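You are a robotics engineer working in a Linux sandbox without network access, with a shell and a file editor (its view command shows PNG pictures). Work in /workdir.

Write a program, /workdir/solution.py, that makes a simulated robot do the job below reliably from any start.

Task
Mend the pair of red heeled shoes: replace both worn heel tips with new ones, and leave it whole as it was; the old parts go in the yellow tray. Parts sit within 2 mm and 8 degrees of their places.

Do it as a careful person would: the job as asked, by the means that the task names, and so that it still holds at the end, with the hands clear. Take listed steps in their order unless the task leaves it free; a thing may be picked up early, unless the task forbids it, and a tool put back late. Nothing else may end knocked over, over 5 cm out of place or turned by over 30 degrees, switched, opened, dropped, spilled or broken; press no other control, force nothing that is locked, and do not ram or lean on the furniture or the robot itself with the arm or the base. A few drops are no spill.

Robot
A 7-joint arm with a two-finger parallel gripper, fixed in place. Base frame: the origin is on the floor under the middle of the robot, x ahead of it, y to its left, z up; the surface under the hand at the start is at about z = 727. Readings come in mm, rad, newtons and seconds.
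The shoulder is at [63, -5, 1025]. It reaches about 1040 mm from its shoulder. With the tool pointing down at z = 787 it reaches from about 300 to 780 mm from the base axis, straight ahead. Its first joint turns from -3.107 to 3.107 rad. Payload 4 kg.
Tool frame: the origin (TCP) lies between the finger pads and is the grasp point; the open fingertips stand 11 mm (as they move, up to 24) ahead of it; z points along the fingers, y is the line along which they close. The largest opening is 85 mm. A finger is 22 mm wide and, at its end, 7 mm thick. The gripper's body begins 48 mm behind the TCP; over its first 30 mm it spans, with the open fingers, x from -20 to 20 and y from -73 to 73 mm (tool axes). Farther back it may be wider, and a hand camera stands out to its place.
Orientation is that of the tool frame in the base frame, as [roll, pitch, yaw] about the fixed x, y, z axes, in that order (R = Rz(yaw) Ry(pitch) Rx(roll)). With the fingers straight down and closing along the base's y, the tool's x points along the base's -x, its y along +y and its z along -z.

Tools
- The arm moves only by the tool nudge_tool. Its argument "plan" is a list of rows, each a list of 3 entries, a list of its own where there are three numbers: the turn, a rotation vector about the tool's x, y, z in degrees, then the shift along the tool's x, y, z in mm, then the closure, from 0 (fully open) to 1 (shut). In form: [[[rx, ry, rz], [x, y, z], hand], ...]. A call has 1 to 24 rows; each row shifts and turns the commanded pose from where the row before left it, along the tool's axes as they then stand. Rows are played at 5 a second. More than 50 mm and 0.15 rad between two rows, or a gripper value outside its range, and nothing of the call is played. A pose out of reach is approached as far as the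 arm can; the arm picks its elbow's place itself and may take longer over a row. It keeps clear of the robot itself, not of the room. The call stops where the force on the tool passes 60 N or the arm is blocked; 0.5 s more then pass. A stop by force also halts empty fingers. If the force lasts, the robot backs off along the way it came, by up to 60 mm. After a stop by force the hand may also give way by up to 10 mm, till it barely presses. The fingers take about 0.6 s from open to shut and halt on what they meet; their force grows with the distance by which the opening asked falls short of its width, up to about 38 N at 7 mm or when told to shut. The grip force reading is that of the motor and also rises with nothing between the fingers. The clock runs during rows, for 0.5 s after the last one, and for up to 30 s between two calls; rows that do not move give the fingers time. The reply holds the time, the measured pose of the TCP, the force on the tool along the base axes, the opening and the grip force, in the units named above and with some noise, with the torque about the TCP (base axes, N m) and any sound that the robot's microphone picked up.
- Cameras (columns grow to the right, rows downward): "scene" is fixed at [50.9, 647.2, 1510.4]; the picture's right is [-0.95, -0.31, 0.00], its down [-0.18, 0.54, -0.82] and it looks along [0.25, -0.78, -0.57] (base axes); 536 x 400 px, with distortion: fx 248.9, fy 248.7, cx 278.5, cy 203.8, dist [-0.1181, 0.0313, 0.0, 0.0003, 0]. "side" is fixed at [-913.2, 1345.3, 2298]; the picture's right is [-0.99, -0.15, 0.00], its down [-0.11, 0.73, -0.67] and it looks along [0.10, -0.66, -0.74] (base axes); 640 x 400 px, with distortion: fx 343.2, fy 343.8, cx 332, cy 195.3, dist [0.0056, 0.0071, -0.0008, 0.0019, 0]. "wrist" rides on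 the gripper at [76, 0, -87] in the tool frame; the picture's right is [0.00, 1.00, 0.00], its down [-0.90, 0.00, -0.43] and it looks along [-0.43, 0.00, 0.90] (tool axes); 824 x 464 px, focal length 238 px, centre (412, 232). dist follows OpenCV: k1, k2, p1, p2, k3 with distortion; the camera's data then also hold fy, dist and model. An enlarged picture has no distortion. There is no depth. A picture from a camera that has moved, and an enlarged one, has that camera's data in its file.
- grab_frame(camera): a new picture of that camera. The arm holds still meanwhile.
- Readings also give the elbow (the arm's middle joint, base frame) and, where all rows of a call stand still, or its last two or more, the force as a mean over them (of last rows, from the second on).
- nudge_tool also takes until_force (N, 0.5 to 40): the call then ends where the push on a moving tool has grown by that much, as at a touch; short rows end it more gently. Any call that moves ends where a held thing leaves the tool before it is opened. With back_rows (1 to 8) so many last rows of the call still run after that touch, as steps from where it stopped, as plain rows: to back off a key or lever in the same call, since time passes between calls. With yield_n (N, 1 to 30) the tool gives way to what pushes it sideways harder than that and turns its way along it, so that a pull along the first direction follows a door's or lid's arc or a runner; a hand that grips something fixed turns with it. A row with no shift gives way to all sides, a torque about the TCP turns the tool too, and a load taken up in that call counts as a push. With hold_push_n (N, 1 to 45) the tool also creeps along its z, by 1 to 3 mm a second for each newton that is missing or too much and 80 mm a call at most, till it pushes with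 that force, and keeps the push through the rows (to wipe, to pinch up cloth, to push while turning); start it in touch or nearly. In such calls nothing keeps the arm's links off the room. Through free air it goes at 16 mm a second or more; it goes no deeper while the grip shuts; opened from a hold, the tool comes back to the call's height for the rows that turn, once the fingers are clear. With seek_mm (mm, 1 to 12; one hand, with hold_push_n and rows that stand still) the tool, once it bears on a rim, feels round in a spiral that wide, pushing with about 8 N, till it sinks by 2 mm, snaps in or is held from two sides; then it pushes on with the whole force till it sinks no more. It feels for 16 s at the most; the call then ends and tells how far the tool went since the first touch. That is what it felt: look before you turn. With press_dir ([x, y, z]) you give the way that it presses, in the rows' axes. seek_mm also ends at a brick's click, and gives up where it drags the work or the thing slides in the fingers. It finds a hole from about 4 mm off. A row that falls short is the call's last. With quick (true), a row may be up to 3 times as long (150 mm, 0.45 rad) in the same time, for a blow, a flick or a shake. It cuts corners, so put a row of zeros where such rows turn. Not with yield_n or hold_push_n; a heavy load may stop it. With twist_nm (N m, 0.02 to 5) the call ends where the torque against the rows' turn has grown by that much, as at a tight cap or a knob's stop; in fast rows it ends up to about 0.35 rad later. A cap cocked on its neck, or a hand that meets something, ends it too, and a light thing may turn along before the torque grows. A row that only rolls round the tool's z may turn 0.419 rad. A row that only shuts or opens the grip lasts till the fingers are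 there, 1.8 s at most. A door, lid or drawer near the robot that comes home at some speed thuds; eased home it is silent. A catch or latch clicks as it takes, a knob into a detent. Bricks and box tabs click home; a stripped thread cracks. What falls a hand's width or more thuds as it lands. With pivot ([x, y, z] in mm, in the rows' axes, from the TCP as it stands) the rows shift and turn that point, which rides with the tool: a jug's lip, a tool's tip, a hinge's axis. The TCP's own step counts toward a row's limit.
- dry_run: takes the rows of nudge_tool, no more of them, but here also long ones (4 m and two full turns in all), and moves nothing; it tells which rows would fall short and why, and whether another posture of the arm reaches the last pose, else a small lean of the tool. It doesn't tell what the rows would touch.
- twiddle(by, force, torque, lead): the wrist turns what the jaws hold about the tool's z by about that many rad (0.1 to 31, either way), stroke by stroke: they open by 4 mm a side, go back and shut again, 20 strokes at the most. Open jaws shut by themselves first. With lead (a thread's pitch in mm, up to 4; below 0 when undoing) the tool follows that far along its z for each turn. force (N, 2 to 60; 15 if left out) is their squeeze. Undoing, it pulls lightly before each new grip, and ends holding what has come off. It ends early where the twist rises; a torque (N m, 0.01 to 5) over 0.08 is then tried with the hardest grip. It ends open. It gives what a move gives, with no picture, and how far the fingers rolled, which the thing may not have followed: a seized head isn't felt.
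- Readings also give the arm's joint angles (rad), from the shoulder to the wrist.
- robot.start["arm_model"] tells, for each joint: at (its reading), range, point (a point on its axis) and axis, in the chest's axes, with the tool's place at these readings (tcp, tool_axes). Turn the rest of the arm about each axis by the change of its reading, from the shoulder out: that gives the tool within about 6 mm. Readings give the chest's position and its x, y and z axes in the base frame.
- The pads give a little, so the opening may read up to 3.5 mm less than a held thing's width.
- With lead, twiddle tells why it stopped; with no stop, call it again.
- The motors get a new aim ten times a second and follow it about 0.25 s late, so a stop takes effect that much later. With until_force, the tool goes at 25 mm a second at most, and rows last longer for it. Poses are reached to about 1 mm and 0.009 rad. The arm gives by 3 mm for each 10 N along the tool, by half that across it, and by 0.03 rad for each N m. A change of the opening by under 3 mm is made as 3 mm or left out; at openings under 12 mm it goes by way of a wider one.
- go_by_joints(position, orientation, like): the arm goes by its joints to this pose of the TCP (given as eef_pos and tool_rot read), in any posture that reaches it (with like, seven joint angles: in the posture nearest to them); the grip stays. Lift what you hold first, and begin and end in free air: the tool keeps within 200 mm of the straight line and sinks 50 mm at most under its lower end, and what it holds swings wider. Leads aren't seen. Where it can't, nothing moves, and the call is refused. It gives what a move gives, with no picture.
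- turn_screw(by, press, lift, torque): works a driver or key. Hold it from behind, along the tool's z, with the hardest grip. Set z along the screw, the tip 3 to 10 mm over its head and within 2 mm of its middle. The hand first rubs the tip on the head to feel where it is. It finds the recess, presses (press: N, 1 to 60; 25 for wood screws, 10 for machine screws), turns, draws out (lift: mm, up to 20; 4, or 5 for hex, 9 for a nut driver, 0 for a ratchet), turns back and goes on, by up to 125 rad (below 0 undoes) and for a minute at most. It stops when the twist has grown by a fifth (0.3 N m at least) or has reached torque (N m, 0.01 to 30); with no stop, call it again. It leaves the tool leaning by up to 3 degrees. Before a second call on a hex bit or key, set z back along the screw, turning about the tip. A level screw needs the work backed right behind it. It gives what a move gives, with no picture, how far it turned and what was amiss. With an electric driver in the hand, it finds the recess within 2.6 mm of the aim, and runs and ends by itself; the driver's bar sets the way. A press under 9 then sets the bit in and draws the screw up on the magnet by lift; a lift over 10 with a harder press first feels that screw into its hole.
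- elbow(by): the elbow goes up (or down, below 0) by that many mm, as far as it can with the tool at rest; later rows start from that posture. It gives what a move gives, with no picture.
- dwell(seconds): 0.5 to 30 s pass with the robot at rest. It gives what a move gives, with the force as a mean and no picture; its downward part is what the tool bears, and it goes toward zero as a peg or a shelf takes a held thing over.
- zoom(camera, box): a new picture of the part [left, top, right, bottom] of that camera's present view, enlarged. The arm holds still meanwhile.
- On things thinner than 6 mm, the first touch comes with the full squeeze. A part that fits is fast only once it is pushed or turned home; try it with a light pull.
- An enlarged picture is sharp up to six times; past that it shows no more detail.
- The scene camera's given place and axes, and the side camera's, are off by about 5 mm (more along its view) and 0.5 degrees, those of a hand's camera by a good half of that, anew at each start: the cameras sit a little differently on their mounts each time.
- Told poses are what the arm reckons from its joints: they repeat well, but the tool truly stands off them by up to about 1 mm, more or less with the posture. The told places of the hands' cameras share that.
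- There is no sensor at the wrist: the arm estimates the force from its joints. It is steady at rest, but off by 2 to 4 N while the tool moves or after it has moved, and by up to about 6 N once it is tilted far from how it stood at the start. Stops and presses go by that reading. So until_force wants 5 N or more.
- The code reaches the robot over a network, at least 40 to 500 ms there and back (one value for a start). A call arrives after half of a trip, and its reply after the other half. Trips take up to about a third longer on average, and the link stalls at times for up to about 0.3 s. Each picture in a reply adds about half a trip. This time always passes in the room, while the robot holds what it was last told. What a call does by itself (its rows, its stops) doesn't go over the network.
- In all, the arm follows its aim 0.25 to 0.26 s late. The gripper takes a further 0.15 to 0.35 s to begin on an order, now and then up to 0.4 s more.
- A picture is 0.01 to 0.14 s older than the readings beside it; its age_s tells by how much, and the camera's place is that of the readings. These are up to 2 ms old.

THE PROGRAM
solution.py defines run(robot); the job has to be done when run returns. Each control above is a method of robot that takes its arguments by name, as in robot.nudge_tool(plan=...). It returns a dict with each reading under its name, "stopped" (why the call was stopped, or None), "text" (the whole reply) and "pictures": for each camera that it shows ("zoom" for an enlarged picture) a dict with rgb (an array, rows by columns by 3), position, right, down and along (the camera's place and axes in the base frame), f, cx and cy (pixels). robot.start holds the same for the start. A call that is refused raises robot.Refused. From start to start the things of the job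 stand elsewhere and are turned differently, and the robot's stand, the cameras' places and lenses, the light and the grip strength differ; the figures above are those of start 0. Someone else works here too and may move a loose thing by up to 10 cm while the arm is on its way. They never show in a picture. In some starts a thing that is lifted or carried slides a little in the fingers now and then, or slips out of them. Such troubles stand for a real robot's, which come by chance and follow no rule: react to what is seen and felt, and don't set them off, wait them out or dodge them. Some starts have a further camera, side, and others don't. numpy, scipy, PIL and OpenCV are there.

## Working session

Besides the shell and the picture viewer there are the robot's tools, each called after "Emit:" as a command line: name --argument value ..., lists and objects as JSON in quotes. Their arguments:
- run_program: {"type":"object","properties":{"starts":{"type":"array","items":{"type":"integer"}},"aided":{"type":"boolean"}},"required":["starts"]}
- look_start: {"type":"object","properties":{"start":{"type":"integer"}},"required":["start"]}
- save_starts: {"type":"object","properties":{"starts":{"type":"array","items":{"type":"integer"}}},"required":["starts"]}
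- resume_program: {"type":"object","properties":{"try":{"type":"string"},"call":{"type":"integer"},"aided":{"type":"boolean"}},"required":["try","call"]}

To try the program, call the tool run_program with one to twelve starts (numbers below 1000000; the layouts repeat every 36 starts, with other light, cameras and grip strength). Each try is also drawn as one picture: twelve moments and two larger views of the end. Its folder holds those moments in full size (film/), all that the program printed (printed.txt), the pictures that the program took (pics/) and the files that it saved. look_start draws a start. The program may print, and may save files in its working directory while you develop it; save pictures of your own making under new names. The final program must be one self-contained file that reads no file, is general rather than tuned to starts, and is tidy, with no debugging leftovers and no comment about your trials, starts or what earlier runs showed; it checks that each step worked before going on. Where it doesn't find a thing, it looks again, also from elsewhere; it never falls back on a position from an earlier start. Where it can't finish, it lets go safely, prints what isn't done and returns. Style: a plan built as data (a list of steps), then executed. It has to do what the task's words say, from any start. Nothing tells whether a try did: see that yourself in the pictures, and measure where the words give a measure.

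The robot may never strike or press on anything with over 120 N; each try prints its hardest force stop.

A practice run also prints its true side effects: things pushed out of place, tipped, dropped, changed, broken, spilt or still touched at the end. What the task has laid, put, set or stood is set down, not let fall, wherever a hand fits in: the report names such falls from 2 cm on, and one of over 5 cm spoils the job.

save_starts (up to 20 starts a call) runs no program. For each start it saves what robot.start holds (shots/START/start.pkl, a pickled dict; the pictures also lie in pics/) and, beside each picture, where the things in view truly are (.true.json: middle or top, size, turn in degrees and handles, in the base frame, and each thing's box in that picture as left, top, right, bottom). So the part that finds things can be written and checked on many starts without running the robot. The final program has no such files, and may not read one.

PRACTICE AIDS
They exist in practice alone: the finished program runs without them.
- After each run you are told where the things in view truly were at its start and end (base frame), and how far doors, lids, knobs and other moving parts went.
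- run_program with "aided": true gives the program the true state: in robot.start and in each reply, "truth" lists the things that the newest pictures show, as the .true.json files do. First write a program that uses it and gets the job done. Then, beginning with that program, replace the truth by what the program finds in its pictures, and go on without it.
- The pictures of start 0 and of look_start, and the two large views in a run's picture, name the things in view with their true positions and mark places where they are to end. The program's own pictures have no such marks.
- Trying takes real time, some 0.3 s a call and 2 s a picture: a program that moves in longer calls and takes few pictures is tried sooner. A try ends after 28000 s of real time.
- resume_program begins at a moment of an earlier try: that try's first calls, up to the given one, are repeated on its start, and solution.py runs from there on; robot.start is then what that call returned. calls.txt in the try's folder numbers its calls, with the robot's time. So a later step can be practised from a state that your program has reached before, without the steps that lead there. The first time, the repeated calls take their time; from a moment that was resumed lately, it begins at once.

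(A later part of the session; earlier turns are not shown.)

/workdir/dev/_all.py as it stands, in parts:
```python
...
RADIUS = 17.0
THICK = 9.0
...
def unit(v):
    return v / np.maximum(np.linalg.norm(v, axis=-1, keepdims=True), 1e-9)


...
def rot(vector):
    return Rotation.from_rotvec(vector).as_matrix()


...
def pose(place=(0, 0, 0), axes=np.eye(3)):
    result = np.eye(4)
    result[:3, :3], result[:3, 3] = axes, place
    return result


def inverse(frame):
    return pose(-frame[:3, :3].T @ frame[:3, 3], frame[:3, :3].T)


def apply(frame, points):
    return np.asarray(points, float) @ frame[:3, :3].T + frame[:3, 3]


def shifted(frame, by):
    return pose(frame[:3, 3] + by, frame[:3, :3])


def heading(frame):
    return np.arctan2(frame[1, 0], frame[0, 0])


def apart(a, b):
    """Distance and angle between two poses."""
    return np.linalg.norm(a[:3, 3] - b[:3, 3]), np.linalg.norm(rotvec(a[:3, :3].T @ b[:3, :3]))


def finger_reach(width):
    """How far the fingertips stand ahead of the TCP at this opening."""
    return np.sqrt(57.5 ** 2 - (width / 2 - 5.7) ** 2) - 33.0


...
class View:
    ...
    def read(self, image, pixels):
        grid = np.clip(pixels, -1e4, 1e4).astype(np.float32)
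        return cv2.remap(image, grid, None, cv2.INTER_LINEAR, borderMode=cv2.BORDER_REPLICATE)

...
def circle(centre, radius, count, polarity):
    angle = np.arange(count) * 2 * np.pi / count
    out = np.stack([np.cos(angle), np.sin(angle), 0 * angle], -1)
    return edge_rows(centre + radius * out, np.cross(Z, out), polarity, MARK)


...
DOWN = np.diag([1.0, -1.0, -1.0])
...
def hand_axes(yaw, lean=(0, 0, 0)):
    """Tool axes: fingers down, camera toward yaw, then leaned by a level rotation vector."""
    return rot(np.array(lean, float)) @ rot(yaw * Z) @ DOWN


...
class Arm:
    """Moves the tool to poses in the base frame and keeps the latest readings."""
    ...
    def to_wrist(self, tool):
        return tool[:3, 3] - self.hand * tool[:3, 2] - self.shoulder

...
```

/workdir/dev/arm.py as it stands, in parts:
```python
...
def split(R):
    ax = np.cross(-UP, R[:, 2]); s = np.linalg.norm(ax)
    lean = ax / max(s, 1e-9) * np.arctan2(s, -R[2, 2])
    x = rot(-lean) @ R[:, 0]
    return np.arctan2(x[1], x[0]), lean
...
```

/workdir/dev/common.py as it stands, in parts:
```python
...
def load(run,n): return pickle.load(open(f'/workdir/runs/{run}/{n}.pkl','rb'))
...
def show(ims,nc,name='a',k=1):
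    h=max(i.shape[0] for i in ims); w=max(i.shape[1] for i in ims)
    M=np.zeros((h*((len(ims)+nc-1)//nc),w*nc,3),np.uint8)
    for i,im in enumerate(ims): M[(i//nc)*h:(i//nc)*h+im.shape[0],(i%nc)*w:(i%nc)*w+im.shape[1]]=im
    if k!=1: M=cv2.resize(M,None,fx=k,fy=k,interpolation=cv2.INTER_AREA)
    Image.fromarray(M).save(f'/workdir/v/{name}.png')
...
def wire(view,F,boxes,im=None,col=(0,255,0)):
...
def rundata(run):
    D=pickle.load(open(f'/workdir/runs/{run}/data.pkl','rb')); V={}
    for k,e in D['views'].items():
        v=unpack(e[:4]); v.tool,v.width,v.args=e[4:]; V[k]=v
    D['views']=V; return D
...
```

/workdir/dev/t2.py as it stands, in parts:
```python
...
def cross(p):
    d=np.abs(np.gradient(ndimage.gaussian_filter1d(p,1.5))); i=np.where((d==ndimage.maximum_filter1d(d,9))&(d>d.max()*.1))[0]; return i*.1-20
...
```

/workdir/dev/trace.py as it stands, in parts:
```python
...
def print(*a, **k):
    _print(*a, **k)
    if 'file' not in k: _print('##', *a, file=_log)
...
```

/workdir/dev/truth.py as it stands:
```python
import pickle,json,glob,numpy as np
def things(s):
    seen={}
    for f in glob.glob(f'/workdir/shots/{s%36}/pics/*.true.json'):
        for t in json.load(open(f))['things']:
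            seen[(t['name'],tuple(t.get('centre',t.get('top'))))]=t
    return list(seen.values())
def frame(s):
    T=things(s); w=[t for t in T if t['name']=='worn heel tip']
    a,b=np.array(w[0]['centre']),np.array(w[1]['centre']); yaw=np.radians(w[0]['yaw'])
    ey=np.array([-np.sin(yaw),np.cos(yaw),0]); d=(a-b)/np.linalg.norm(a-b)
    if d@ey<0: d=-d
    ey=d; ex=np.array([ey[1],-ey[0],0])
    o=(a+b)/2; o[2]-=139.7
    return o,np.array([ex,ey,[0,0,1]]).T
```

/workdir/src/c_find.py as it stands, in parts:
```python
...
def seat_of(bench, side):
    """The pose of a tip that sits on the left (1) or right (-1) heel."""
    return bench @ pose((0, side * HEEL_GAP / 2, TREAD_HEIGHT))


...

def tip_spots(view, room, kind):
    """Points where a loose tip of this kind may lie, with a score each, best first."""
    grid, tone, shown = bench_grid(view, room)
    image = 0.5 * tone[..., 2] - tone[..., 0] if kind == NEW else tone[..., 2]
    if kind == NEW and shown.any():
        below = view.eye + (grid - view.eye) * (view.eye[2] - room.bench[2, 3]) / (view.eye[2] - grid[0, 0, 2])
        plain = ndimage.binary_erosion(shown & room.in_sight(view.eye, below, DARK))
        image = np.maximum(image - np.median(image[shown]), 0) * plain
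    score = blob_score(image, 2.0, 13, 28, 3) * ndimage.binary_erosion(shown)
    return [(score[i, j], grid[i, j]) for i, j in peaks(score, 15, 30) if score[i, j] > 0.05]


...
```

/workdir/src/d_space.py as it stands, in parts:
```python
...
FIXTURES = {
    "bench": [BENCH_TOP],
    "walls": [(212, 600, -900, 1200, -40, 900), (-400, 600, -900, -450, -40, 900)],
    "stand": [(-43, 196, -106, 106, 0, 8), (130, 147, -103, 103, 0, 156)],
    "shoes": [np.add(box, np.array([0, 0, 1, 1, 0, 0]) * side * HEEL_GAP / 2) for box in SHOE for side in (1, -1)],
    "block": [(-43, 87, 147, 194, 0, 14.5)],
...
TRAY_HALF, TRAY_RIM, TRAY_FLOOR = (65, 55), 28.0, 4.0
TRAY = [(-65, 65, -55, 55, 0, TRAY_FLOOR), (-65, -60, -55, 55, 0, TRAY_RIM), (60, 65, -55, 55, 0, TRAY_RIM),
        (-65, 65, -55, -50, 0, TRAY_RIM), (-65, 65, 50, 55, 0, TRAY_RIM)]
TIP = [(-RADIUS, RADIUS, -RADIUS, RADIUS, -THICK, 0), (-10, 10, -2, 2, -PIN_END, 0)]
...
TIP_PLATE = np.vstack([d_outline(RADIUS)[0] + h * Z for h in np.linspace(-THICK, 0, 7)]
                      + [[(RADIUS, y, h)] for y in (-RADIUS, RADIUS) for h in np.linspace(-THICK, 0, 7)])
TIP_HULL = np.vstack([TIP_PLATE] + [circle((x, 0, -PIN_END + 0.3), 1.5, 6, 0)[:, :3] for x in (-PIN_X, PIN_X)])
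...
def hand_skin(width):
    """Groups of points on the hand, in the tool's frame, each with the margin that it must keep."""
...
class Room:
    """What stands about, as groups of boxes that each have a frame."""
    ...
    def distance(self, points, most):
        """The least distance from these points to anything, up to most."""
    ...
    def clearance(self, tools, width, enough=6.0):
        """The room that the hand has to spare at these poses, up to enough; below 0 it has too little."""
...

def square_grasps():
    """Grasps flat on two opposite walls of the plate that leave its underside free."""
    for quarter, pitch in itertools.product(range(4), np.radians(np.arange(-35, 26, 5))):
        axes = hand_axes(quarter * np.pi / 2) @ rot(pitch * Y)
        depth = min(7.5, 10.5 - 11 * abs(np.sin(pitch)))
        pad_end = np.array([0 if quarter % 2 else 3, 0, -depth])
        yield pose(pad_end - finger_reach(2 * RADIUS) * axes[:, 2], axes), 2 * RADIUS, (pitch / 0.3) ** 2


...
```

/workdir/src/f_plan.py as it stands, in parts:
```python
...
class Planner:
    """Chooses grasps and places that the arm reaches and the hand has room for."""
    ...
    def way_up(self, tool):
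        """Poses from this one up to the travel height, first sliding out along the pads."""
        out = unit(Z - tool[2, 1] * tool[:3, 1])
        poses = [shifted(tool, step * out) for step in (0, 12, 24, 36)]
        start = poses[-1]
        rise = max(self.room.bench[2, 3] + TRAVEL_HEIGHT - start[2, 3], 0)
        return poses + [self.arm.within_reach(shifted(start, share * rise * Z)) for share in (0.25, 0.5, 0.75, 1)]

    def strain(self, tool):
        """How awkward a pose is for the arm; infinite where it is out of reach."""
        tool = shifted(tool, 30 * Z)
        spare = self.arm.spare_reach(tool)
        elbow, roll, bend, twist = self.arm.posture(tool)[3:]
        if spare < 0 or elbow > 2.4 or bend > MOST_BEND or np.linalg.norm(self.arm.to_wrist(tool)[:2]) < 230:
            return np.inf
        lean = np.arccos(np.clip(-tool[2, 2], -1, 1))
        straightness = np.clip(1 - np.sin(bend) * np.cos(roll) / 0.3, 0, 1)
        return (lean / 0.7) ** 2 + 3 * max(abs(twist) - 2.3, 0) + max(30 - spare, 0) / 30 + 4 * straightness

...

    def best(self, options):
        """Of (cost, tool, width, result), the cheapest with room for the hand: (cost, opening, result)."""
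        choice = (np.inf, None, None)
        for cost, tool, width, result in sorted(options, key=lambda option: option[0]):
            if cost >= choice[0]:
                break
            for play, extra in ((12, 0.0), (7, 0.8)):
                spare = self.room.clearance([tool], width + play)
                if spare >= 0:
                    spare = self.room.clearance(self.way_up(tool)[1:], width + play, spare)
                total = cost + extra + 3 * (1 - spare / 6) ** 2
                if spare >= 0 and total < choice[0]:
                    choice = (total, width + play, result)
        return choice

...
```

```bash
cd /workdir && python - <<'E'
p='src/d_space.py'; s=open(p).read()
a=s.index('def square_grasps(')
s=s[:a]+'''MOST_LEAN = np.radians(53)

# Axes in which a tip may be let go, each with a cost: best are those that leave the tread up.
POSTURES = [(rot(np.array(turn)), cost) for turn, cost in (
    ((0, 0, 0), 0.0), ((0.61, 0, 0), 0.5), ((-0.61, 0, 0), 0.5), ((1.05, 0, 0), 2.5), ((-1.05, 0, 0), 2.5),
    ((0, 0.98, 0), 3.0), ((1.53, 0, 0), 8.0), ((-1.53, 0, 0), 8.0), ((0, 1.53, 0), 8.0), ((np.pi, 0, 0), 18.0))]


def lean_of(tool):
    """The angle between the fingers and straight down."""
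    return np.arccos(min(-tool[2, 2], 1.0))


def square_grasps():
    """Grasps flat on two opposite walls of the plate that leave its underside free."""
    for quarter, pitch in itertools.product(range(4), np.radians(np.arange(-35, 36, 5))):
        axes = hand_axes(quarter * np.pi / 2) @ rot(pitch * Y)
        depth = min(7.5, 10.5 - 11 * abs(np.sin(pitch)))
        pad_end = np.array([0 if quarter % 2 else 3, 0, -depth])
        yield pose(pad_end - finger_reach(2 * RADIUS) * axes[:, 2], axes), 2 * RADIUS, (pitch / 0.3) ** 2


def rough_grasps(up):
    """Grasps in any direction that hold the plate by friction, for a tip that lies with this side up."""
    offsets = np.array(list(itertools.product(np.arange(-9, 10, 3), np.arange(-2, 18, 1.5))))
    for spin, roll, pitch in itertools.product(np.radians(np.arange(0, 360, 15)), np.radians([0, -15, 15, -30, 30]),
                                               np.radians(np.arange(-180, 180, 15))):
        axes = hand_axes(spin) @ rot(roll * X) @ rot(pitch * Y)
        down = -up @ axes
        if down[2] < np.cos(MOST_LEAN):
            continue
        local = (TIP_PLATE + THICK / 2 * Z) @ axes
        low, high = local[:, 1].min(), local[:, 1].max()
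        touches = [local[np.abs(local[:, 1] - side) < 0.5][:, ::2] for side in (low, high)]
        skew = np.linalg.norm(touches[0][:, None] - touches[1], axis=2).min() / (high - low)
        if skew > 0.5:
            continue
        hold = np.min([np.minimum(11 - np.abs(t[:, 0] - offsets[:, :1]), offsets[:, 1:] - t[:, 1]).max(1)
                       for t in touches], 0)
        sink = offsets @ down[::2] + 11 * abs(down[0]) + (high - low + 22) / 2 * abs(down[1])
        slanted = 0.5 * (abs(np.sin(2 * spin)) + abs(roll) / 0.4)
        for least in (2.5, 4.0, 6.0):
            if (hold >= least).any():
                x, z = offsets[np.argmin(np.where(hold >= least, sink + 0.05 * np.abs(offsets[:, 0]), np.inf))]
                place = axes @ (x, (low + high) / 2, z - finger_reach(high - low)) - THICK / 2 * Z
                yield pose(place, axes), high - low, 6 * skew + 20 * max(skew - 0.3, 0) + slanted + 6 / least


def overhang(grasp, width):
    """How far the pads stand out below the plate."""
    corners = [(x, y * width / 2, finger_reach(width)) for x in (-11, 11) for y in (-1, 1)]
    return -THICK - apply(grasp, corners)[:, 2].min()


def stood_on(place, axes):
    """The pose in which a tip with these axes stands on this point."""
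    hull = TIP_HULL @ axes.T
    return pose(place - np.append((hull.min(0) + hull.max(0))[:2] / 2, hull[:, 2].min()), axes)


def drop_height(axes, grasp, width):
    """How far above a flat top a tip with these axes has to be let go for the open fingers to stay clear of it."""
    corners = [(x, y * (width / 2 + 11), finger_reach(width)) for x in (-11, 11) for y in (-1, 1)]
    return max(2 - apply(stood_on(0 * Z, axes) @ grasp, corners)[:, 2].min(), 1.5)


def ways_to_lay(grasp, width):
    """The postures in which a tip can be laid down from this grasp, each with its cost."""
    for axes, cost in POSTURES:
        if lean_of(axes @ grasp[:3, :3]) < MOST_LEAN and drop_height(axes, grasp, width) < 3:
            yield axes, cost


@functools.cache
def all_grasps(up):
    """Grasps for a tip with this side up, each with a further cost for the best way to lay it down."""
    return [(grasp, width, cost, min((extra + (lean_of(axes @ grasp[:3, :3]) / 0.8) ** 2
                                      for axes, extra in ways_to_lay(grasp, width)), default=25))
            for grasp, width, cost in itertools.chain(rough_grasps(unit(np.array(up))), square_grasps())]


'''
open(p,'w').write(s)

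p='src/f_plan.py'; s=open(p).read()
s=s.replace('''        lean = np.arccos(np.clip(-tool[2, 2], -1, 1))
        straightness = np.clip(1 - np.sin(bend) * np.cos(roll) / 0.3, 0, 1)
        return (lean / 0.7) ** 2 + 3''','''        straightness = np.clip(1 - np.sin(bend) * np.cos(roll) / 0.3, 0, 1)
        return (lean_of(tool) / 0.7) ** 2 + 3''')
a=s.index('    def best(')
s=s[:a]+'''    def best(self, options, later=lambda result: 0.0):
        """Of (cost, tool, width, result), the cheapest with room for the hand: (cost, opening, result).

        later gives a further cost that takes long to work out.
        """
        choice = (np.inf, None, None)
        for cost, tool, width, result in sorted(options, key=lambda option: option[0] + (lean_of(option[1]) / 0.7) ** 2):
            if cost + (lean_of(tool) / 0.7) ** 2 >= choice[0]:
                break
            cost += self.strain(tool)
            for play, extra in ((12, 0.0), (7, 0.8), (4, 3.0)):
                if cost + extra >= choice[0]:
                    break
                spare = self.room.clearance([tool], width + play)
                if spare >= 0:
                    spare = self.room.clearance(self.way_up(tool)[1:], width + play, spare)
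                total = cost + extra + 3 * (1 - spare / 6) ** 2
                if spare >= 0 and total < choice[0]:
                    choice = min(choice, (total + later(result), width + play, result), key=lambda entry: entry[0])
        return choice

    def can_seat(self, seat, grasp, width):
        tool = seat @ grasp
        return (overhang(grasp, width) < 4 and lean_of(grasp) < 0.72 and self.strain(tool) < np.inf
                and self.room.clearance([shifted(tool, 6 * Z)], width + 12) >= 0)

    def grasp_to_pull(self, seat):
        """A grasp on the tip on a heel; far off, the hand leans so that the shoulder has less of the arm to bear."""
        def burden(tool):
            span = np.linalg.norm(self.arm.to_wrist(tool)[:2]) + np.linalg.norm((tool[:3, 3] - self.arm.shoulder)[:2])
            return max(span - 1050, 0) / 15

        return self.best([(cost + burden(seat @ grasp), seat @ grasp, width, (grasp, width))
                          for grasp, width, cost in square_grasps()])

    def grasp_to_seat(self, tip, seat):
        """A grasp with which the tip can go straight onto the heel."""
        return self.best([(cost + self.strain(seat @ grasp), tip @ grasp, width, (grasp, width))
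                          for grasp, width, cost in square_grasps()
                          if lean_of(tip @ grasp) < MOST_LEAN and abs((tip @ grasp)[2, 1]) < 0.3],
                         lambda hold: 0.0 if self.can_seat(seat, *hold) else np.inf)

    def grasp_to_move(self, tip, righting):
        """Any grasp that lifts the tip; with righting, one that gets it nearer to lying tread up."""
        return self.best([(cost + righting * laying, tip @ grasp, width, (grasp, width))
                          for grasp, width, cost, laying in all_grasps(tuple(np.round(tip[2, :3] * 20)))
                          if lean_of(tip @ grasp) < MOST_LEAN])

    def grasp_for(self, tip, seat):
        """The next grasp for a tip that is bound for this seat, or for the tray if there is none."""
        if seat is None:
            return self.grasp_to_move(tip, False)
        direct = self.grasp_to_seat(tip, seat)
        return direct if direct[2] else self.grasp_to_move(tip, True)

    def open_spots(self, near, tray):
        """The roomiest points of the bench, each with a cost."""
        spots = []
        for x, y in itertools.product(range(-60, 151, 30), range(-360, 301, 30)):
            spot = apply(self.room.bench, (x, y, 0))
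            ring = circle(spot + 7 * Z, 42, 24, 0)[:, :3]
            if self.room.distance(np.vstack([ring, (ring + spot + 7 * Z) / 2]), 3) >= 3 and not is_over(tray, spot):
                headroom = self.room.distance((spot + 110 * Z)[None], 100)
                spots.append(((100 - headroom) / 15 + np.linalg.norm((spot - near)[:2]) / 150, spot))
        return sorted(spots, key=lambda entry: entry[0])[:25]

    def place_on_bench(self, grasp, width, tray, seat):
        """Where to lay the held tip so that it can be taken up well again, as the tool's pose there."""
        postures = list(ways_to_lay(grasp, width)) + [(DOWN @ grasp[:3, :3].T, 40.0)]
        options = []
        for (spot_cost, spot), (axes, cost) in itertools.product(self.open_spots(self.arm.tool[:3, 3], tray), postures):
            place = spot + drop_height(axes, grasp, width) * Z
            for yaw in np.arange(12) * np.pi / 6:
                tool = stood_on(place, rot(yaw * Z) @ axes) @ grasp
                options.append((spot_cost + cost + 0.2 * apart(tool, self.arm.tool)[1], tool, width, (tool, cost)))
        _, opening, choice = self.best(
            options, lambda laid: np.clip(self.grasp_for(laid[0] @ inverse(grasp), seat)[0] - laid[1] - 2, 0, 7))
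        return opening, choice and choice[0]

    def place_in_tray(self, tray, grasp, width, taken):
        """A spot on the tray's floor, apart from the tips already there, as the tool's pose."""
        options = []
        for x, y, quarter, lean in itertools.product((-30, 0, 30), (-14, 0, 14), range(4), (0, 0.15, 0.3, 0.45, 0.6)):
            spot = apply(tray, (x, y, TRAY_FLOOR + 1))
            crowding = sum(max(55 - np.linalg.norm((spot - other[:3, 3])[:2]), 0) for other in taken) / 10
            axes = hand_axes(heading(tray) + quarter * np.pi / 2, lean * unit(np.cross(spot - self.arm.shoulder, Z)))
            tip = stood_on(spot, axes @ grasp[:3, :3].T)
            tool = tip @ grasp
            tool = shifted(tool, max(spot[2] + 3 - apply(tool, hand_skin(round(width) + 12)[0][0])[:, 2].min(), 0) * Z)
            cost = crowding + abs(y) / 20 + (x == 0) + 0.3 * apart(tool, self.arm.tool)[1] + 4 * (1 - abs(tip[2, 2]))
            options.append((cost, tool, width, tool))
        return self.best(options)[1:]


'''
open(p,'w').write(s)
p='src/c_find.py'; s=open(p).read()
s=s.replace('''def tip_spots(''','''def is_over(tray, point):
    return tray is not None and (np.abs(apply(inverse(tray), point)[:2]) < TRAY_HALF).all()


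def tip_spots(''')
open(p,'w').write(s)
E
cat > dev/t7.py <<'E'
# regrasp chains, offline
from common import *
from truth import things, frame
class Fake: pass
rng=np.random.default_rng(int(sys.argv[2]) if len(sys.argv)>2 else 0); mode=sys.argv[1]
def chain(arm,room,T,seat,tray):
    P=Planner(arm,room); out=[]
    for n in range(5):
        c,op,g=P.grasp_for(T,seat)
        if g is None: return out+['NONE']
        out.append(f'[c{c:.1f} play{op-g[1]:.0f} lean{np.degrees(lean_of(T@g[0])):.0f} clr{room.clearance([T@g[0]],op):.1f}]')
        if P.can_seat(seat,*g): return out
        arm.tool=T@g[0]; op,tool=P.place_on_bench(*g,tray,seat)
        if tool is None: return out+['NOPLACE']
        T=tool@inverse(g[0]); out.append(f'{apply(inverse(room.bench),T[:3,3])[:2].round()} tilt{np.degrees(np.arccos(np.clip(T[2,2],-1,1))):.0f}')
        T=shifted(T,Z*(room.bench[2,3]-apply(T,TIP_HULL)[:,2].min()))
    return out+['LOOP']
for s in range(36):
    r=Fake(); r.start=pickle.load(open(f'../shots/{s}/start.pkl','rb')); arm=Arm(r); o,R=frame(s); B=pose(o,R)
    tips=[t for t in things(s) if t['name']=='black heel tip']; tray=B@pose((23,-200,0))
    def mk(t,sg):
        A=rot(Z*np.radians(t['yaw']))@rot(X*sg*np.radians(t['tilt'])); T=pose(np.array(t['centre'])+A@Z*10.15,A)
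        return shifted(T,Z*(o[2]-apply(T,TIP_HULL)[:,2].min()))
    for i,t in enumerate(tips):
        room=Room(B,[(tray,TRAY),(mk(tips[1-i],1),TIP)])
        if mode=='real': Ts=[mk(t,sg) for sg in ((1,-1) if t['tilt']>20 else (1,))]
        else:
            while True:
                a=rng.uniform(0,7); p=np.array(t['centre'])+rng.uniform(30,100)*np.array([np.cos(a),np.sin(a),0]); p[2]=o[2]
                T=stood_on(p,rot(Z*rng.uniform(0,7))@rot(X*{'down':np.pi,'tilt':.61,'up':0}[mode])); l=apply(inverse(B),p)
                if l[0]>-100 and room.distance(apply(T,TIP_PLATE)*(1,1,0)+(o[2]+6)*Z,1)>.5 and np.linalg.norm(p-tips[1-i]['centre'])>45: break
            Ts=[T]
        for T in Ts:
            if mode=='real' and room.distance(apply(T,TIP_PLATE[TIP_PLATE[:,2]>-5]),1)==0: continue
            t0=time.time(); c=chain(arm,room,T,seat_of(B,-1),tray)
            if len(c)>1 or c[0]=='NONE' or float(c[0][2:].split()[0])>5:
                print(f"{s} {apply(inverse(B),T[:3,3]).round()} yaw {np.degrees(heading(inverse(B)@T)):.0f}",*c,f'{time.time()-t0:.1f}s')
E
cd dev; python t7.py real > /tmp/a.txt & python t7.py down > /tmp/b.txt; wait; cat /tmp/a.txt; echo; cat /tmp/b.txt
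```

```text
1 [ 26. 132.  17.] yaw 180 [c2.2 play12 lean23 clr5.4] [  0. 237.] tilt35 [c0.7 play12 lean30 clr6.0] 0.8s
3 [-72.  34.  20.] yaw 40 [c6.4 play12 lean25 clr3.9] 0.1s
8 [ 29. 122.  18.] yaw -117 [c7.5 play12 lean31 clr1.9] [-63. 245.] tilt35 [c1.7 play12 lean15 clr6.0] 1.4s
11 [-60. -31.  20.] yaw -161 [c3.0 play12 lean20 clr6.0] [  0. 240.] tilt0 [c0.1 play12 lean5 clr6.0] 1.0s
12 [-64.  -5.  17.] yaw -140 [c6.5 play12 lean35 clr1.7] 1.2s
17 [176. 151.  20.] yaw -93 [c8.9 play12 lean45 clr2.4] [-25. 242.] tilt35 [c1.5 play12 lean30 clr6.0] 1.2s
21 [ 28. 127.  18.] yaw 75 NONE 0.6s
22 [178. 140.  20.] yaw 168 [c9.4 play12 lean45 clr3.1] [-60. 244.] tilt0 [c0.0 play12 lean0 clr6.0] 1.2s
22 [-61.  50.  17.] yaw 63 [c5.1 play12 lean30 clr3.9] 0.0s
23 [ 54. 123.  17.] yaw -47 [c5.8 play12 lean30 clr1.7] [-60. 244.] tilt0 [c0.0 play12 lean0 clr6.0] 1.1s
25 [-61.  92.  17.] yaw -28 [c4.2 play12 lean22 clr3.8] [-64. 240.] tilt35 [c1.1 play12 lean20 clr6.0] 0.5s
26 [125. 125.  20.] yaw 43 [c11.9 play7 lean35 clr1.9] 0.1s
27 [106. 191.  17.] yaw 141 [c5.8 play12 lean12 clr1.3] 0.0s
30 [133. 130.  17.] yaw -129 [c8.0 play12 lean45 clr0.7] 0.0s
31 [-13. 125.  17.] yaw 131 [c5.0 play12 lean14 clr1.7] [-32. 238.] tilt35 [c1.7 play12 lean15 clr6.0] 0.5s
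35 [-61. -66.  17.] yaw -25 [c10.5 play7 lean26 clr0.1] 0.7s

0 [ 92. 264.   0.] yaw 3 [c20.0 play12 lean15 clr4.4] [ -0. 240.] tilt180 [c16.7 play12 lean45 clr2.7] [  4. 238.] tilt88 [c4.3 play12 lean13 clr6.0] [ -0. 239.] tilt56 [c4.0 play12 lean36 clr5.9] 1.5s
0 [168. 224.   0.] yaw -2 [c16.7 play12 lean45 clr2.7] [-56. 238.] tilt88 [c3.5 play12 lean43 clr6.0] [-63. 243.] tilt0 [c0.0 play12 lean0 clr6.0] 0.4s
1 [ 57. 227.   0.] yaw -141 [c20.0 play12 lean15 clr4.4] [  3. 243.] tilt180 [c12.8 play12 lean45 clr2.7] [-28. 233.] tilt88 [c2.3 play12 lean28 clr6.0] [-31. 235.] tilt35 [c0.7 play12 lean30 clr6.0] 1.1s
1 [-95. 146.   0.] yaw 13 [c12.8 play12 lean45 clr2.7] [-27. 234.] tilt88 [c2.3 play12 lean28 clr6.0] [-26. 241.] tilt35 [c0.7 play12 lean30 clr6.0] 0.8s
2 [-84. 149.   0.] yaw 81 [c19.5 play12 lean0 clr5.7] [-60. 236.] tilt180 [c12.7 play12 lean45 clr2.7] [-28. 245.] tilt88 [c4.3 play12 lean13 clr6.0] [-29. 241.] tilt56 [c4.3 play12 lean31 clr3.6] 0.7s
2 [186. 209.   0.] yaw -25 [c19.7 play12 lean45 clr0.0] [-28. 245.] tilt88 [c4.3 play12 lean13 clr6.0] [-29. 241.] tilt56 [c4.3 play12 lean31 clr3.6] 0.5s
3 [ 18. 232.   0.] yaw 26 [c12.9 play12 lean45 clr2.7] [-27. 234.] tilt88 [c2.3 play12 lean28 clr6.0] [-26. 241.] tilt35 [c0.7 play12 lean30 clr6.0] 0.5s
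3 [-98.  -9.   0.] yaw -85 [c14.5 play12 lean45 clr0.3] [ -32. -335.] tilt88 [c4.5 play12 lean2 clr6.0] [ -30. -331.] tilt56 [c2.0 play12 lean11 clr6.0] [ -27. -327.] tilt0 [c0.0 play12 lean0 clr6.0] 1.2s
4 [ 15. 308.   0.] yaw 15 [c12.8 play12 lean45 clr2.5] [-28. 233.] tilt88 [c2.3 play12 lean28 clr6.0] [-31. 235.] tilt35 [c0.7 play12 lean30 clr6.0] 0.4s
4 [ 33. 251.   0.] yaw -156 [c19.5 play12 lean0 clr5.7] [ 30. 240.] tilt180 [c19.5 play12 lean0 clr5.7] [ 30. 240.] tilt180 [c19.5 play12 lean0 clr5.7] [ 30. 240.] tilt180 [c19.5 play12 lean0 clr5.7] [ 30. 240.] tilt180 [c19.5 play12 lean0 clr5.7] [ 30. 240.] tilt180 LOOP 1.6s
5 [-65. 185.   0.] yaw -10 [c16.7 play12 lean45 clr2.7] [  7. 233.] tilt88 [c4.3 play12 lean13 clr6.0] [  5. 236.] tilt56 [c4.5 play12 lean31 clr6.0] 0.5s
5 [-96.   2.   0.] yaw 2 [c16.5 play12 lean45 clr0.7] [-54. 237.] tilt88 [c2.3 play12 lean28 clr6.0] [-58. 243.] tilt35 [c0.7 play12 lean30 clr6.0] 0.5s
6 [-93. -65.   0.] yaw -27 [c16.5 play12 lean45 clr0.7] [ -66. -337.] tilt88 [c7.3 play12 lean25 clr4.3] [ -63. -334.] tilt60 [c4.6 play12 lean31 clr4.7] [ -63. -333.] tilt35 [c2.3 play12 lean25 clr6.0] [ -63. -333.] tilt35 [c2.3 play12 lean25 clr6.0] [ -63. -333.] tilt35 LOOP 2.6s
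6 [132. 218.   0.] yaw -177 [c19.5 play12 lean0 clr5.7] [  4. 240.] tilt180 [c19.5 play12 lean0 clr5.7] [  4. 240.] tilt180 [c19.5 play12 lean0 clr5.7] [  4. 240.] tilt180 [c19.5 play12 lean0 clr5.7] [  4. 240.] tilt180 [c19.5 play12 lean0 clr5.7] [  4. 240.] tilt180 LOOP 1.7s
7 [-70. 262.   0.] yaw -114 [c14.5 play12 lean45 clr1.0] [  7. 237.] tilt88 [c2.4 play12 lean13 clr6.0] [  5. 241.] tilt35 [c0.8 play12 lean25 clr6.0] 0.5s
7 [  2. 319.   0.] yaw 12 [c13.3 play12 lean45 clr1.8] [-59. 233.] tilt88 [c2.3 play12 lean28 clr6.0] [-62. 235.] tilt35 [c0.7 play12 lean30 clr6.0] 0.4s
8 [ -6. 129.   0.] yaw -11 [c16.1 play7 lean45 clr0.2] [-23. 233.] tilt88 [c2.6 play12 lean13 clr4.4] [-28. 238.] tilt35 [c1.6 play7 lean25 clr5.3] 0.6s
8 [-10. 275.   0.] yaw -95 [c19.5 play12 lean0 clr5.7] [-30. 244.] tilt180 [c19.5 play12 lean0 clr5.7] [-30. 244.] tilt180 [c19.5 play12 lean0 clr5.7] [-30. 244.] tilt180 [c19.5 play12 lean0 clr5.7] [-30. 244.] tilt180 [c19.5 play12 lean0 clr5.7] [-30. 244.] tilt180 LOOP 1.6s
9 [-96.  45.   0.] yaw 108 [c20.9 play12 lean0 clr2.4] [-60. 236.] tilt180 [c16.8 play12 lean45 clr2.7] [-24. 233.] tilt88 [c2.3 play12 lean28 clr6.0] [-28. 238.] tilt35 [c0.7 play12 lean30 clr6.0] 0.8s
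9 [ 98. 248.   0.] yaw -62 [c19.3 play12 lean45 clr2.7] [-24. 233.] tilt88 [c2.3 play12 lean28 clr6.0] [-28. 238.] tilt35 [c0.7 play12 lean30 clr6.0] 0.4s
10 [-80. -83.   0.] yaw 67 [c13.9 play12 lean45 clr2.7] [  60. -340.] tilt88 [c4.5 play12 lean2 clr6.0] [  60. -336.] tilt56 [c4.0 play12 lean4 clr6.0] [  60. -336.] tilt56 [c4.0 play12 lean4 clr6.0] [  60. -336.] tilt56 [c4.0 play12 lean4 clr6.0] [  60. -336.] tilt56 LOOP 1.6s
10 [-63. 131.   0.] yaw 36 [c20.1 play12 lean0 clr6.0] [-63. 237.] tilt180 [c12.8 play12 lean45 clr2.7] [-27. 234.] tilt88 [c2.3 play12 lean28 clr6.0] [-26. 241.] tilt35 [c0.7 play12 lean30 clr6.0] 0.8s
11 [-18. 221.   0.] yaw -5 [c19.5 play12 lean0 clr5.7] [-30. 240.] tilt180 [c12.8 play12 lean45 clr2.7] [  6. 237.] tilt88 [c4.0 play12 lean2 clr6.0] [  2. 236.] tilt60 [c1.9 play12 lean0 clr6.0] [-31. 236.] tilt35 [c2.0 play12 lean20 clr6.0] 0.9s
11 [-84. -59.   0.] yaw 151 [c13.8 play12 lean45 clr2.7] [  -1. -340.] tilt88 [c3.9 play12 lean2 clr6.0] [  -0. -335.] tilt60 [c1.8 play12 lean0 clr6.0] [  -0. -333.] tilt35 [c2.7 play12 lean10 clr4.8] 1.2s
12 [-90.  15.   0.] yaw 157 [c13.7 play12 lean45 clr2.7] [-28. 234.] tilt88 [c2.3 play12 lean28 clr6.0] [-26. 241.] tilt35 [c0.7 play12 lean30 clr6.0] 0.4s
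12 [-50. 123.   0.] yaw -73 [c12.9 play12 lean45 clr2.3] [-28. 235.] tilt88 [c3.1 play12 lean43 clr6.0] [-33. 243.] tilt0 [c0.0 play12 lean0 clr6.0] 0.4s
13 [173. 197.   0.] yaw 136 [c23.7 play12 lean30 clr3.5] [ -0. 236.] tilt180 [c19.5 play12 lean0 clr5.7] [ -0. 236.] tilt180 [c19.5 play12 lean0 clr5.7] [ -0. 236.] tilt180 [c19.5 play12 lean0 clr5.7] [ -0. 236.] tilt180 [c19.5 play12 lean0 clr5.7] [ -0. 236.] tilt180 LOOP 1.6s
13 [119. 300.   0.] yaw -129 [c22.0 play12 lean30 clr2.6] [  0. 244.] tilt180 [c13.9 play12 lean45 clr1.9] [-24. 232.] tilt88 [c4.3 play12 lean13 clr6.0] [-26. 235.] tilt56 [c4.4 play12 lean36 clr6.0] 0.8s
14 [ -7. 278.   0.] yaw 4 [c12.8 play12 lean45 clr2.7] [  6. 237.] tilt88 [c2.4 play12 lean13 clr6.0] [ -1. 236.] tilt35 [c1.6 play12 lean20 clr6.0] 0.4s
14 [-102. -105.    0.] yaw 28 [c13.8 play12 lean45 clr2.7] [ 119. -370.] tilt88 [c5.0 play12 lean17 clr6.0] [  60. -335.] tilt60 [c1.8 play12 lean0 clr6.0] [  60. -333.] tilt35 [c2.8 play12 lean10 clr4.4] 1.0s
15 [-85. 132.   0.] yaw -103 [c12.7 play12 lean45 clr2.7] [-28. 235.] tilt88 [c3.1 play12 lean43 clr5.9] [-33. 243.] tilt0 [c0.0 play12 lean0 clr6.0] 0.4s
15 [122. 176.   0.] yaw 155 [c19.7 play12 lean0 clr5.7] [  3. 237.] tilt180 [c18.1 play12 lean45 clr2.7] [  7. 238.] tilt88 [c2.4 play12 lean13 clr6.0] [  5. 241.] tilt35 [c0.8 play12 lean25 clr6.0] 0.7s
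16 [156. 137.   0.] yaw 177 [c24.1 play12 lean30 clr0.2] [-60. 240.] tilt180 [c13.5 play12 lean45 clr2.7] [-27. 233.] tilt88 [c2.9 play12 lean13 clr6.0] [-31. 235.] tilt35 [c1.8 play7 lean30 clr4.0] 1.2s
16 [-19. 258.   0.] yaw 22 [c13.0 play12 lean45 clr2.7] [-27. 234.] tilt88 [c2.3 play12 lean28 clr6.0] [-26. 241.] tilt35 [c0.7 play12 lean30 clr6.0] 0.5s
17 [-77. 127.   0.] yaw -131 [c12.7 play12 lean45 clr2.7] [-29. 245.] tilt88 [c4.3 play12 lean13 clr6.0] [-30. 241.] tilt56 [c4.5 play12 lean26 clr4.0] 0.5s
17 [121. 161.   0.] yaw 164 [c21.8 play12 lean15 clr0.4] [  3. 243.] tilt180 [c19.5 play12 lean0 clr5.7] [  3. 243.] tilt180 [c19.5 play12 lean0 clr5.7] [  3. 243.] tilt180 [c19.5 play12 lean0 clr5.7] [  3. 243.] tilt180 [c19.5 play12 lean0 clr5.7] [  3. 243.] tilt180 LOOP 1.9s
18 [-57. 127.   0.] yaw -59 [c20.3 play7 lean45 clr0.3] [-27. 234.] tilt88 [c2.3 play12 lean28 clr6.0] [-31. 235.] tilt35 [c0.7 play12 lean30 clr6.0] 0.5s
18 [-86.  39.   0.] yaw -74 [c14.9 play7 lean45 clr0.7] [-27. 236.] tilt88 [c4.2 play12 lean43 clr3.3] [-33. 243.] tilt0 [c0.0 play12 lean0 clr6.0] 0.5s
19 [ 82. 285.   0.] yaw 64 [c16.9 play12 lean45 clr2.7] [154. 178.] tilt88 [c5.3 play12 lean17 clr6.0] [151. 180.] tilt56 [c4.4 play12 lean19 clr6.0] [ 36. 240.] tilt56 [c2.0 play12 lean11 clr6.0] [ 27. 243.] tilt0 [c0.0 play12 lean0 clr6.0] 1.1s
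19 [ 46. 229.   0.] yaw 17 [c19.5 play12 lean0 clr5.7] [-33. 237.] tilt180 [c13.0 play12 lean45 clr2.7] [-53. 238.] tilt88 [c2.3 play12 lean28 clr6.0] [-55. 241.] tilt35 [c0.7 play12 lean30 clr6.0] 0.7s
20 [-73.  82.   0.] yaw 45 [c14.2 play12 lean45 clr2.7] [-28. 233.] tilt88 [c2.3 play12 lean28 clr6.0] [-26. 241.] tilt35 [c0.7 play12 lean30 clr6.0] 0.4s
20 [-83. -95.   0.] yaw 13 [c13.6 play12 lean45 clr2.7] [  6. 237.] tilt88 [c2.4 play12 lean13 clr6.0] [ -1. 236.] tilt35 [c0.8 play12 lean25 clr6.0] 0.7s
21 [-34. 262.   0.] yaw -156 [c12.8 play12 lean45 clr2.7] [-28. 233.] tilt88 [c2.3 play12 lean28 clr6.0] [-31. 235.] tilt35 [c0.7 play12 lean30 clr6.0] 0.5s
21 [ -6. 212.   0.] yaw 112 [c20.7 play12 lean0 clr3.1] [-27. 237.] tilt180 [c16.8 play12 lean45 clr2.7] [-27. 234.] tilt88 [c2.3 play12 lean28 clr6.0] [-26. 241.] tilt35 [c0.7 play12 lean30 clr6.0] 0.7s
22 [165. 202.   0.] yaw 38 [c24.1 play12 lean15 clr0.4] [ -4. 240.] tilt180 [c13.9 play12 lean45 clr2.7] [-56. 246.] tilt88 [c2.4 play12 lean13 clr6.0] [-55. 242.] tilt35 [c1.1 play12 lean20 clr6.0] 1.2s
22 [-73. -11.   0.] yaw -124 [c20.9 play12 lean15 clr3.3] [-60. 244.] tilt180 [c14.5 play12 lean45 clr2.7] [-58. 245.] tilt88 [c4.3 play12 lean13 clr6.0] [-59. 241.] tilt56 [c3.2 play12 lean41 clr5.6] 1.0s
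23 [130. 139.   0.] yaw -136 [c14.3 play12 lean45 clr2.7] [-23. 233.] tilt88 [c2.4 play12 lean13 clr6.0] [-63. 238.] tilt35 [c0.9 play12 lean25 clr6.0] 0.5s
23 [-10. 239.   0.] yaw -138 [c12.8 play12 lean45 clr2.7] [  7. 233.] tilt88 [c2.4 play12 lean13 clr6.0] [  2. 238.] tilt35 [c1.1 play12 lean20 clr6.0] 0.6s
24 [-99. 220.   0.] yaw 83 [c15.3 play12 lean45 clr2.7] [-24. 237.] tilt88 [c2.3 play12 lean28 clr6.0] [-25. 241.] tilt35 [c0.7 play12 lean30 clr6.0] 0.4s
24 [ 49. 262.   0.] yaw 93 [c16.3 play12 lean45 clr2.7] [ 36. 237.] tilt88 [c2.6 play12 lean13 clr6.0] [ 35. 241.] tilt35 [c1.9 play12 lean20 clr6.0] 0.4s
25 [-100. -145.    0.] yaw 80 [c12.7 play12 lean45 clr2.7] [ -32. -335.] tilt88 [c4.5 play12 lean2 clr6.0] [ -30. -331.] tilt56 [c2.0 play12 lean11 clr6.0] [ -27. -327.] tilt0 [c0.0 play12 lean0 clr6.0] 0.7s
25 [-94. 142.   0.] yaw -157 [c12.8 play12 lean45 clr2.7] [-27. 233.] tilt88 [c2.3 play12 lean28 clr6.0] [-31. 235.] tilt35 [c0.7 play12 lean30 clr6.0] 0.5s
26 [117. 161.   0.] yaw 51 [c17.6 play12 lean45 clr1.3] [-31. 230.] tilt88 [c2.4 play12 lean13 clr6.0] [-30. 235.] tilt60 [c4.4 play12 lean35 clr6.0] 0.5s
26 [137. 266.   0.] yaw 23 [c19.1 play12 lean45 clr2.7] [  3. 244.] tilt88 [c4.5 play12 lean2 clr6.0] [-61. 240.] tilt56 [c4.0 play12 lean4 clr6.0] [-61. 240.] tilt56 [c4.0 play12 lean4 clr6.0] [-61. 240.] tilt56 [c4.0 play12 lean4 clr6.0] [-61. 240.] tilt56 LOOP 1.1s
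27 [129. 195.   0.] yaw 27 [c19.7 play12 lean0 clr4.5] [ -3. 237.] tilt180 [c13.1 play12 lean45 clr2.7] [  7. 238.] tilt88 [c2.3 play12 lean28 clr6.0] [  5. 241.] tilt35 [c0.8 play12 lean25 clr6.0] 0.8s
27 [-76.  -5.   0.] yaw -169 [c24.3 play12 lean15 clr3.1] [-60. 240.] tilt180 [c13.7 play12 lean45 clr2.7] [-54. 238.] tilt88 [c2.3 play12 lean28 clr6.0] [-61. 236.] tilt35 [c0.7 play12 lean30 clr6.0] 1.0s
28 [-82.  28.   0.] yaw 120 [c12.8 play12 lean45 clr2.7] [ -61. -337.] tilt88 [c7.8 play12 lean17 clr6.0] [ -54. -330.] tilt60 [c3.8 play12 lean16 clr6.0] [ -55. -328.] tilt35 [c2.4 play12 lean25 clr6.0] [ -56. -329.] tilt35 [c2.2 play12 lean25 clr6.0] [ -56. -329.] tilt35 LOOP 2.1s
28 [149. 224.   0.] yaw -79 [c18.4 play12 lean45 clr2.7] [-58. 247.] tilt88 [c2.4 play12 lean13 clr6.0] [-56. 240.] tilt35 [c1.3 play12 lean25 clr6.0] 0.5s
29 [152. 230.   0.] yaw -163 [c21.5 play12 lean30 clr3.2] [  3. 237.] tilt180 [c16.8 play12 lean45 clr2.7] [-28. 233.] tilt88 [c2.3 play12 lean28 clr6.0] [-26. 240.] tilt35 [c0.7 play12 lean30 clr6.0] 0.9s
29 [-16. 243.   0.] yaw -153 [c12.8 play12 lean45 clr2.7] [  6. 237.] tilt88 [c2.3 play12 lean28 clr6.0] [ -1. 236.] tilt35 [c0.8 play12 lean25 clr6.0] 0.5s
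30 [155. 170.   0.] yaw -138 [c18.2 play12 lean45 clr2.7] [-28. 247.] tilt88 [c2.4 play12 lean13 clr6.0] [-26. 240.] tilt35 [c1.3 play12 lean20 clr6.0] 0.5s
30 [ -73. -102.    0.] yaw 123 [c12.8 play12 lean45 clr2.7] [ -61. -337.] tilt88 [c5.6 play12 lean17 clr6.0] [ -60. -336.] tilt60 [c3.5 play12 lean16 clr6.0] [ -59. -335.] tilt60 [c2.9 play12 lean16 clr6.0] [ -59. -335.] tilt60 [c2.9 play12 lean16 clr6.0] [ -59. -335.] tilt60 LOOP 1.6s
31 [-61. 211.   0.] yaw 120 [c19.5 play12 lean0 clr5.7] [-60. 240.] tilt180 [c13.3 play12 lean45 clr2.7] [-23. 233.] tilt88 [c4.3 play12 lean13 clr6.0] [-26. 235.] tilt56 [c5.0 play12 lean36 clr6.0] 0.6s
31 [175. 260.   0.] yaw -103 [c24.1 play12 lean30 clr0.7] [  4. 240.] tilt180 [c12.9 play12 lean45 clr2.7] [-23. 233.] tilt88 [c2.3 play12 lean28 clr6.0] [-28. 238.] tilt35 [c0.7 play12 lean30 clr6.0] 1.0s
32 [157. 228.   0.] yaw -111 [c21.0 play12 lean15 clr2.2] [  0. 244.] tilt180 [c16.8 play12 lean45 clr2.7] [-24. 232.] tilt88 [c2.4 play12 lean13 clr6.0] [-28. 238.] tilt35 [c0.8 play12 lean25 clr6.0] 0.9s
32 [-99. -25.   0.] yaw -117 [c20.0 play12 lean15 clr4.3] [-60. 244.] tilt180 [c13.8 play12 lean45 clr2.7] [-24. 232.] tilt88 [c4.1 play12 lean43 clr3.4] [-30. 240.] tilt0 [c0.0 play12 lean0 clr6.0] 0.7s
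33 [126. 231.   0.] yaw 61 [c18.4 play12 lean45 clr0.7] [  7. 238.] tilt88 [c2.4 play12 lean13 clr6.0] [  5. 241.] tilt35 [c1.4 play12 lean20 clr6.0] 0.5s
33 [-13. 233.   0.] yaw 115 [c17.9 play7 lean45 clr2.2] [-28. 233.] tilt88 [c2.3 play12 lean28 clr6.0] [-26. 241.] tilt35 [c0.7 play12 lean30 clr6.0] 0.4s
34 [ 54. 264.   0.] yaw 2 [c16.7 play12 lean45 clr2.7] [  4. 238.] tilt88 [c4.3 play12 lean13 clr6.0] [ -0. 239.] tilt56 [c5.0 play12 lean36 clr4.9] 0.5s
34 [-93.  50.   0.] yaw -119 [c16.8 play12 lean45 clr2.7] [ -33. -336.] tilt88 [c3.5 play12 lean13 clr3.2] [ -34. -329.] tilt35 [c2.6 play12 lean10 clr6.0] 0.6s
35 [-83. -42.   0.] yaw 10 [c16.5 play12 lean45 clr0.7] [ -61. -340.] tilt88 [c3.9 play12 lean2 clr6.0] [ -60. -335.] tilt60 [c1.8 play12 lean0 clr6.0] [ -59. -335.] tilt35 [c2.6 play12 lean10 clr6.0] 1.0s
35 [ 60. 266.   0.] yaw 147 [c16.7 play12 lean45 clr2.7] [  7. 238.] tilt88 [c4.1 play12 lean2 clr6.0] [  6. 240.] tilt60 [c2.1 play12 lean18 clr6.0] [  4. 240.] tilt35 [c1.0 play12 lean30 clr6.0] 0.7s/workdir/dev/_all.py:700: RuntimeWarning: invalid value encountered in arccos
  return np.arccos(min(-tool[2, 2], 1.0))
/workdir/dev/_all.py:700: RuntimeWarning: invalid value encountered in arccos
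  return np.arccos(min(-tool[2, 2], 1.0))
```

```bash
cd /workdir && python - <<'E'
p='src/d_space.py'; s=open(p).read()
s=s.replace("((0, 0.98, 0), 3.0), ((1.53, 0, 0), 8.0), ((-1.53, 0, 0), 8.0), ((0, 1.53, 0), 8.0), ((np.pi, 0, 0), 18.0))]","((0, 0.98, 0), 4.0), ((1.53, 0, 0), 9.0), ((-1.53, 0, 0), 9.0), ((0, 1.53, 0), 10.0), ((np.pi, 0, 0), 20.0))]")
s=s.replace("np.arccos(min(-tool[2, 2], 1.0))","np.arccos(max(min(-tool[2, 2], 1.0), -1.0))")
open(p,'w').write(s)
p='src/f_plan.py'; s=open(p).read()
s=s.replace("cost + righting * laying","cost + righting * (8 + laying)")
open(p,'w').write(s)
E
cd dev; python t7.py down > /tmp/b.txt & python - <<'E'
from common import *
from truth import things, frame
class Fake: pass
s=21
r=Fake(); r.start=pickle.load(open(f'../shots/{s}/start.pkl','rb')); arm=Arm(r); o,R=frame(s); B=pose(o,R)
os.system("tail -12 ../runs/017_start21/log.txt | cut -c1-140")
D=rundata('017_start21'); V=D['views']; ks=list(V)[-4:]; 
show([wire(V[k],D['bench'],FIXTURES['block']+FIXTURES['stand'][:1]) for k in ks],2)
E
wait; grep -c . /tmp/b.txt; grep -c LOOP /tmp/b.txt; awk '{print gsub(/tilt/,"")}' /tmp/b.txt | sort | uniq -c; awk '{print $NF}' /tmp/b.txt | sort -n | tail -3
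```

```text
 96  135.0         find_tip <[ 26.6 126.6  18.3] [38. -5. 75.]> agree 0.93 tone 4.01
 96  135.0     examine new [ 20. 134.  14.] -> Tip(new,<[ 26.6 126.6  18.3] [38. -5. 75.]>)
 96  135.0     look_closely Tip(new,<[ 26.6 126.6  18.3] [38. -5. 75.]>)
 99  137.6           find_tip <[ 26.4 126.7  17.9] [37. -4. 76.]> agree 0.94 tone 4.24
 99  137.6       examine new [ 26.6 126.6  18.3] -> Tip(new,<[ 26.4 126.7  17.9] [37. -4. 76.]>)
 99  137.6     look_closely -> Tip(new,<[ 26.4 126.7  17.9] [37. -4. 76.]>)
 99  137.6   search -> Tip(new,<[ 26.4 126.7  17.9] [37. -4. 76.]>)
 99  137.6   pick_up Tip(new,<[ 26.4 126.7  17.9] [37. -4. 76.]>) fn
 99  137.6     grasp_to_seat inf None None 0.0s
 99  137.6     grasp_to_move inf None None 1.3s
 99  137.6 clear_hands
## Not done: fit a new tip on the right heel (the fingers have no room round the new tip).
72
0
     47 2
     25 3
5.1s
5.3s
9.6s
```

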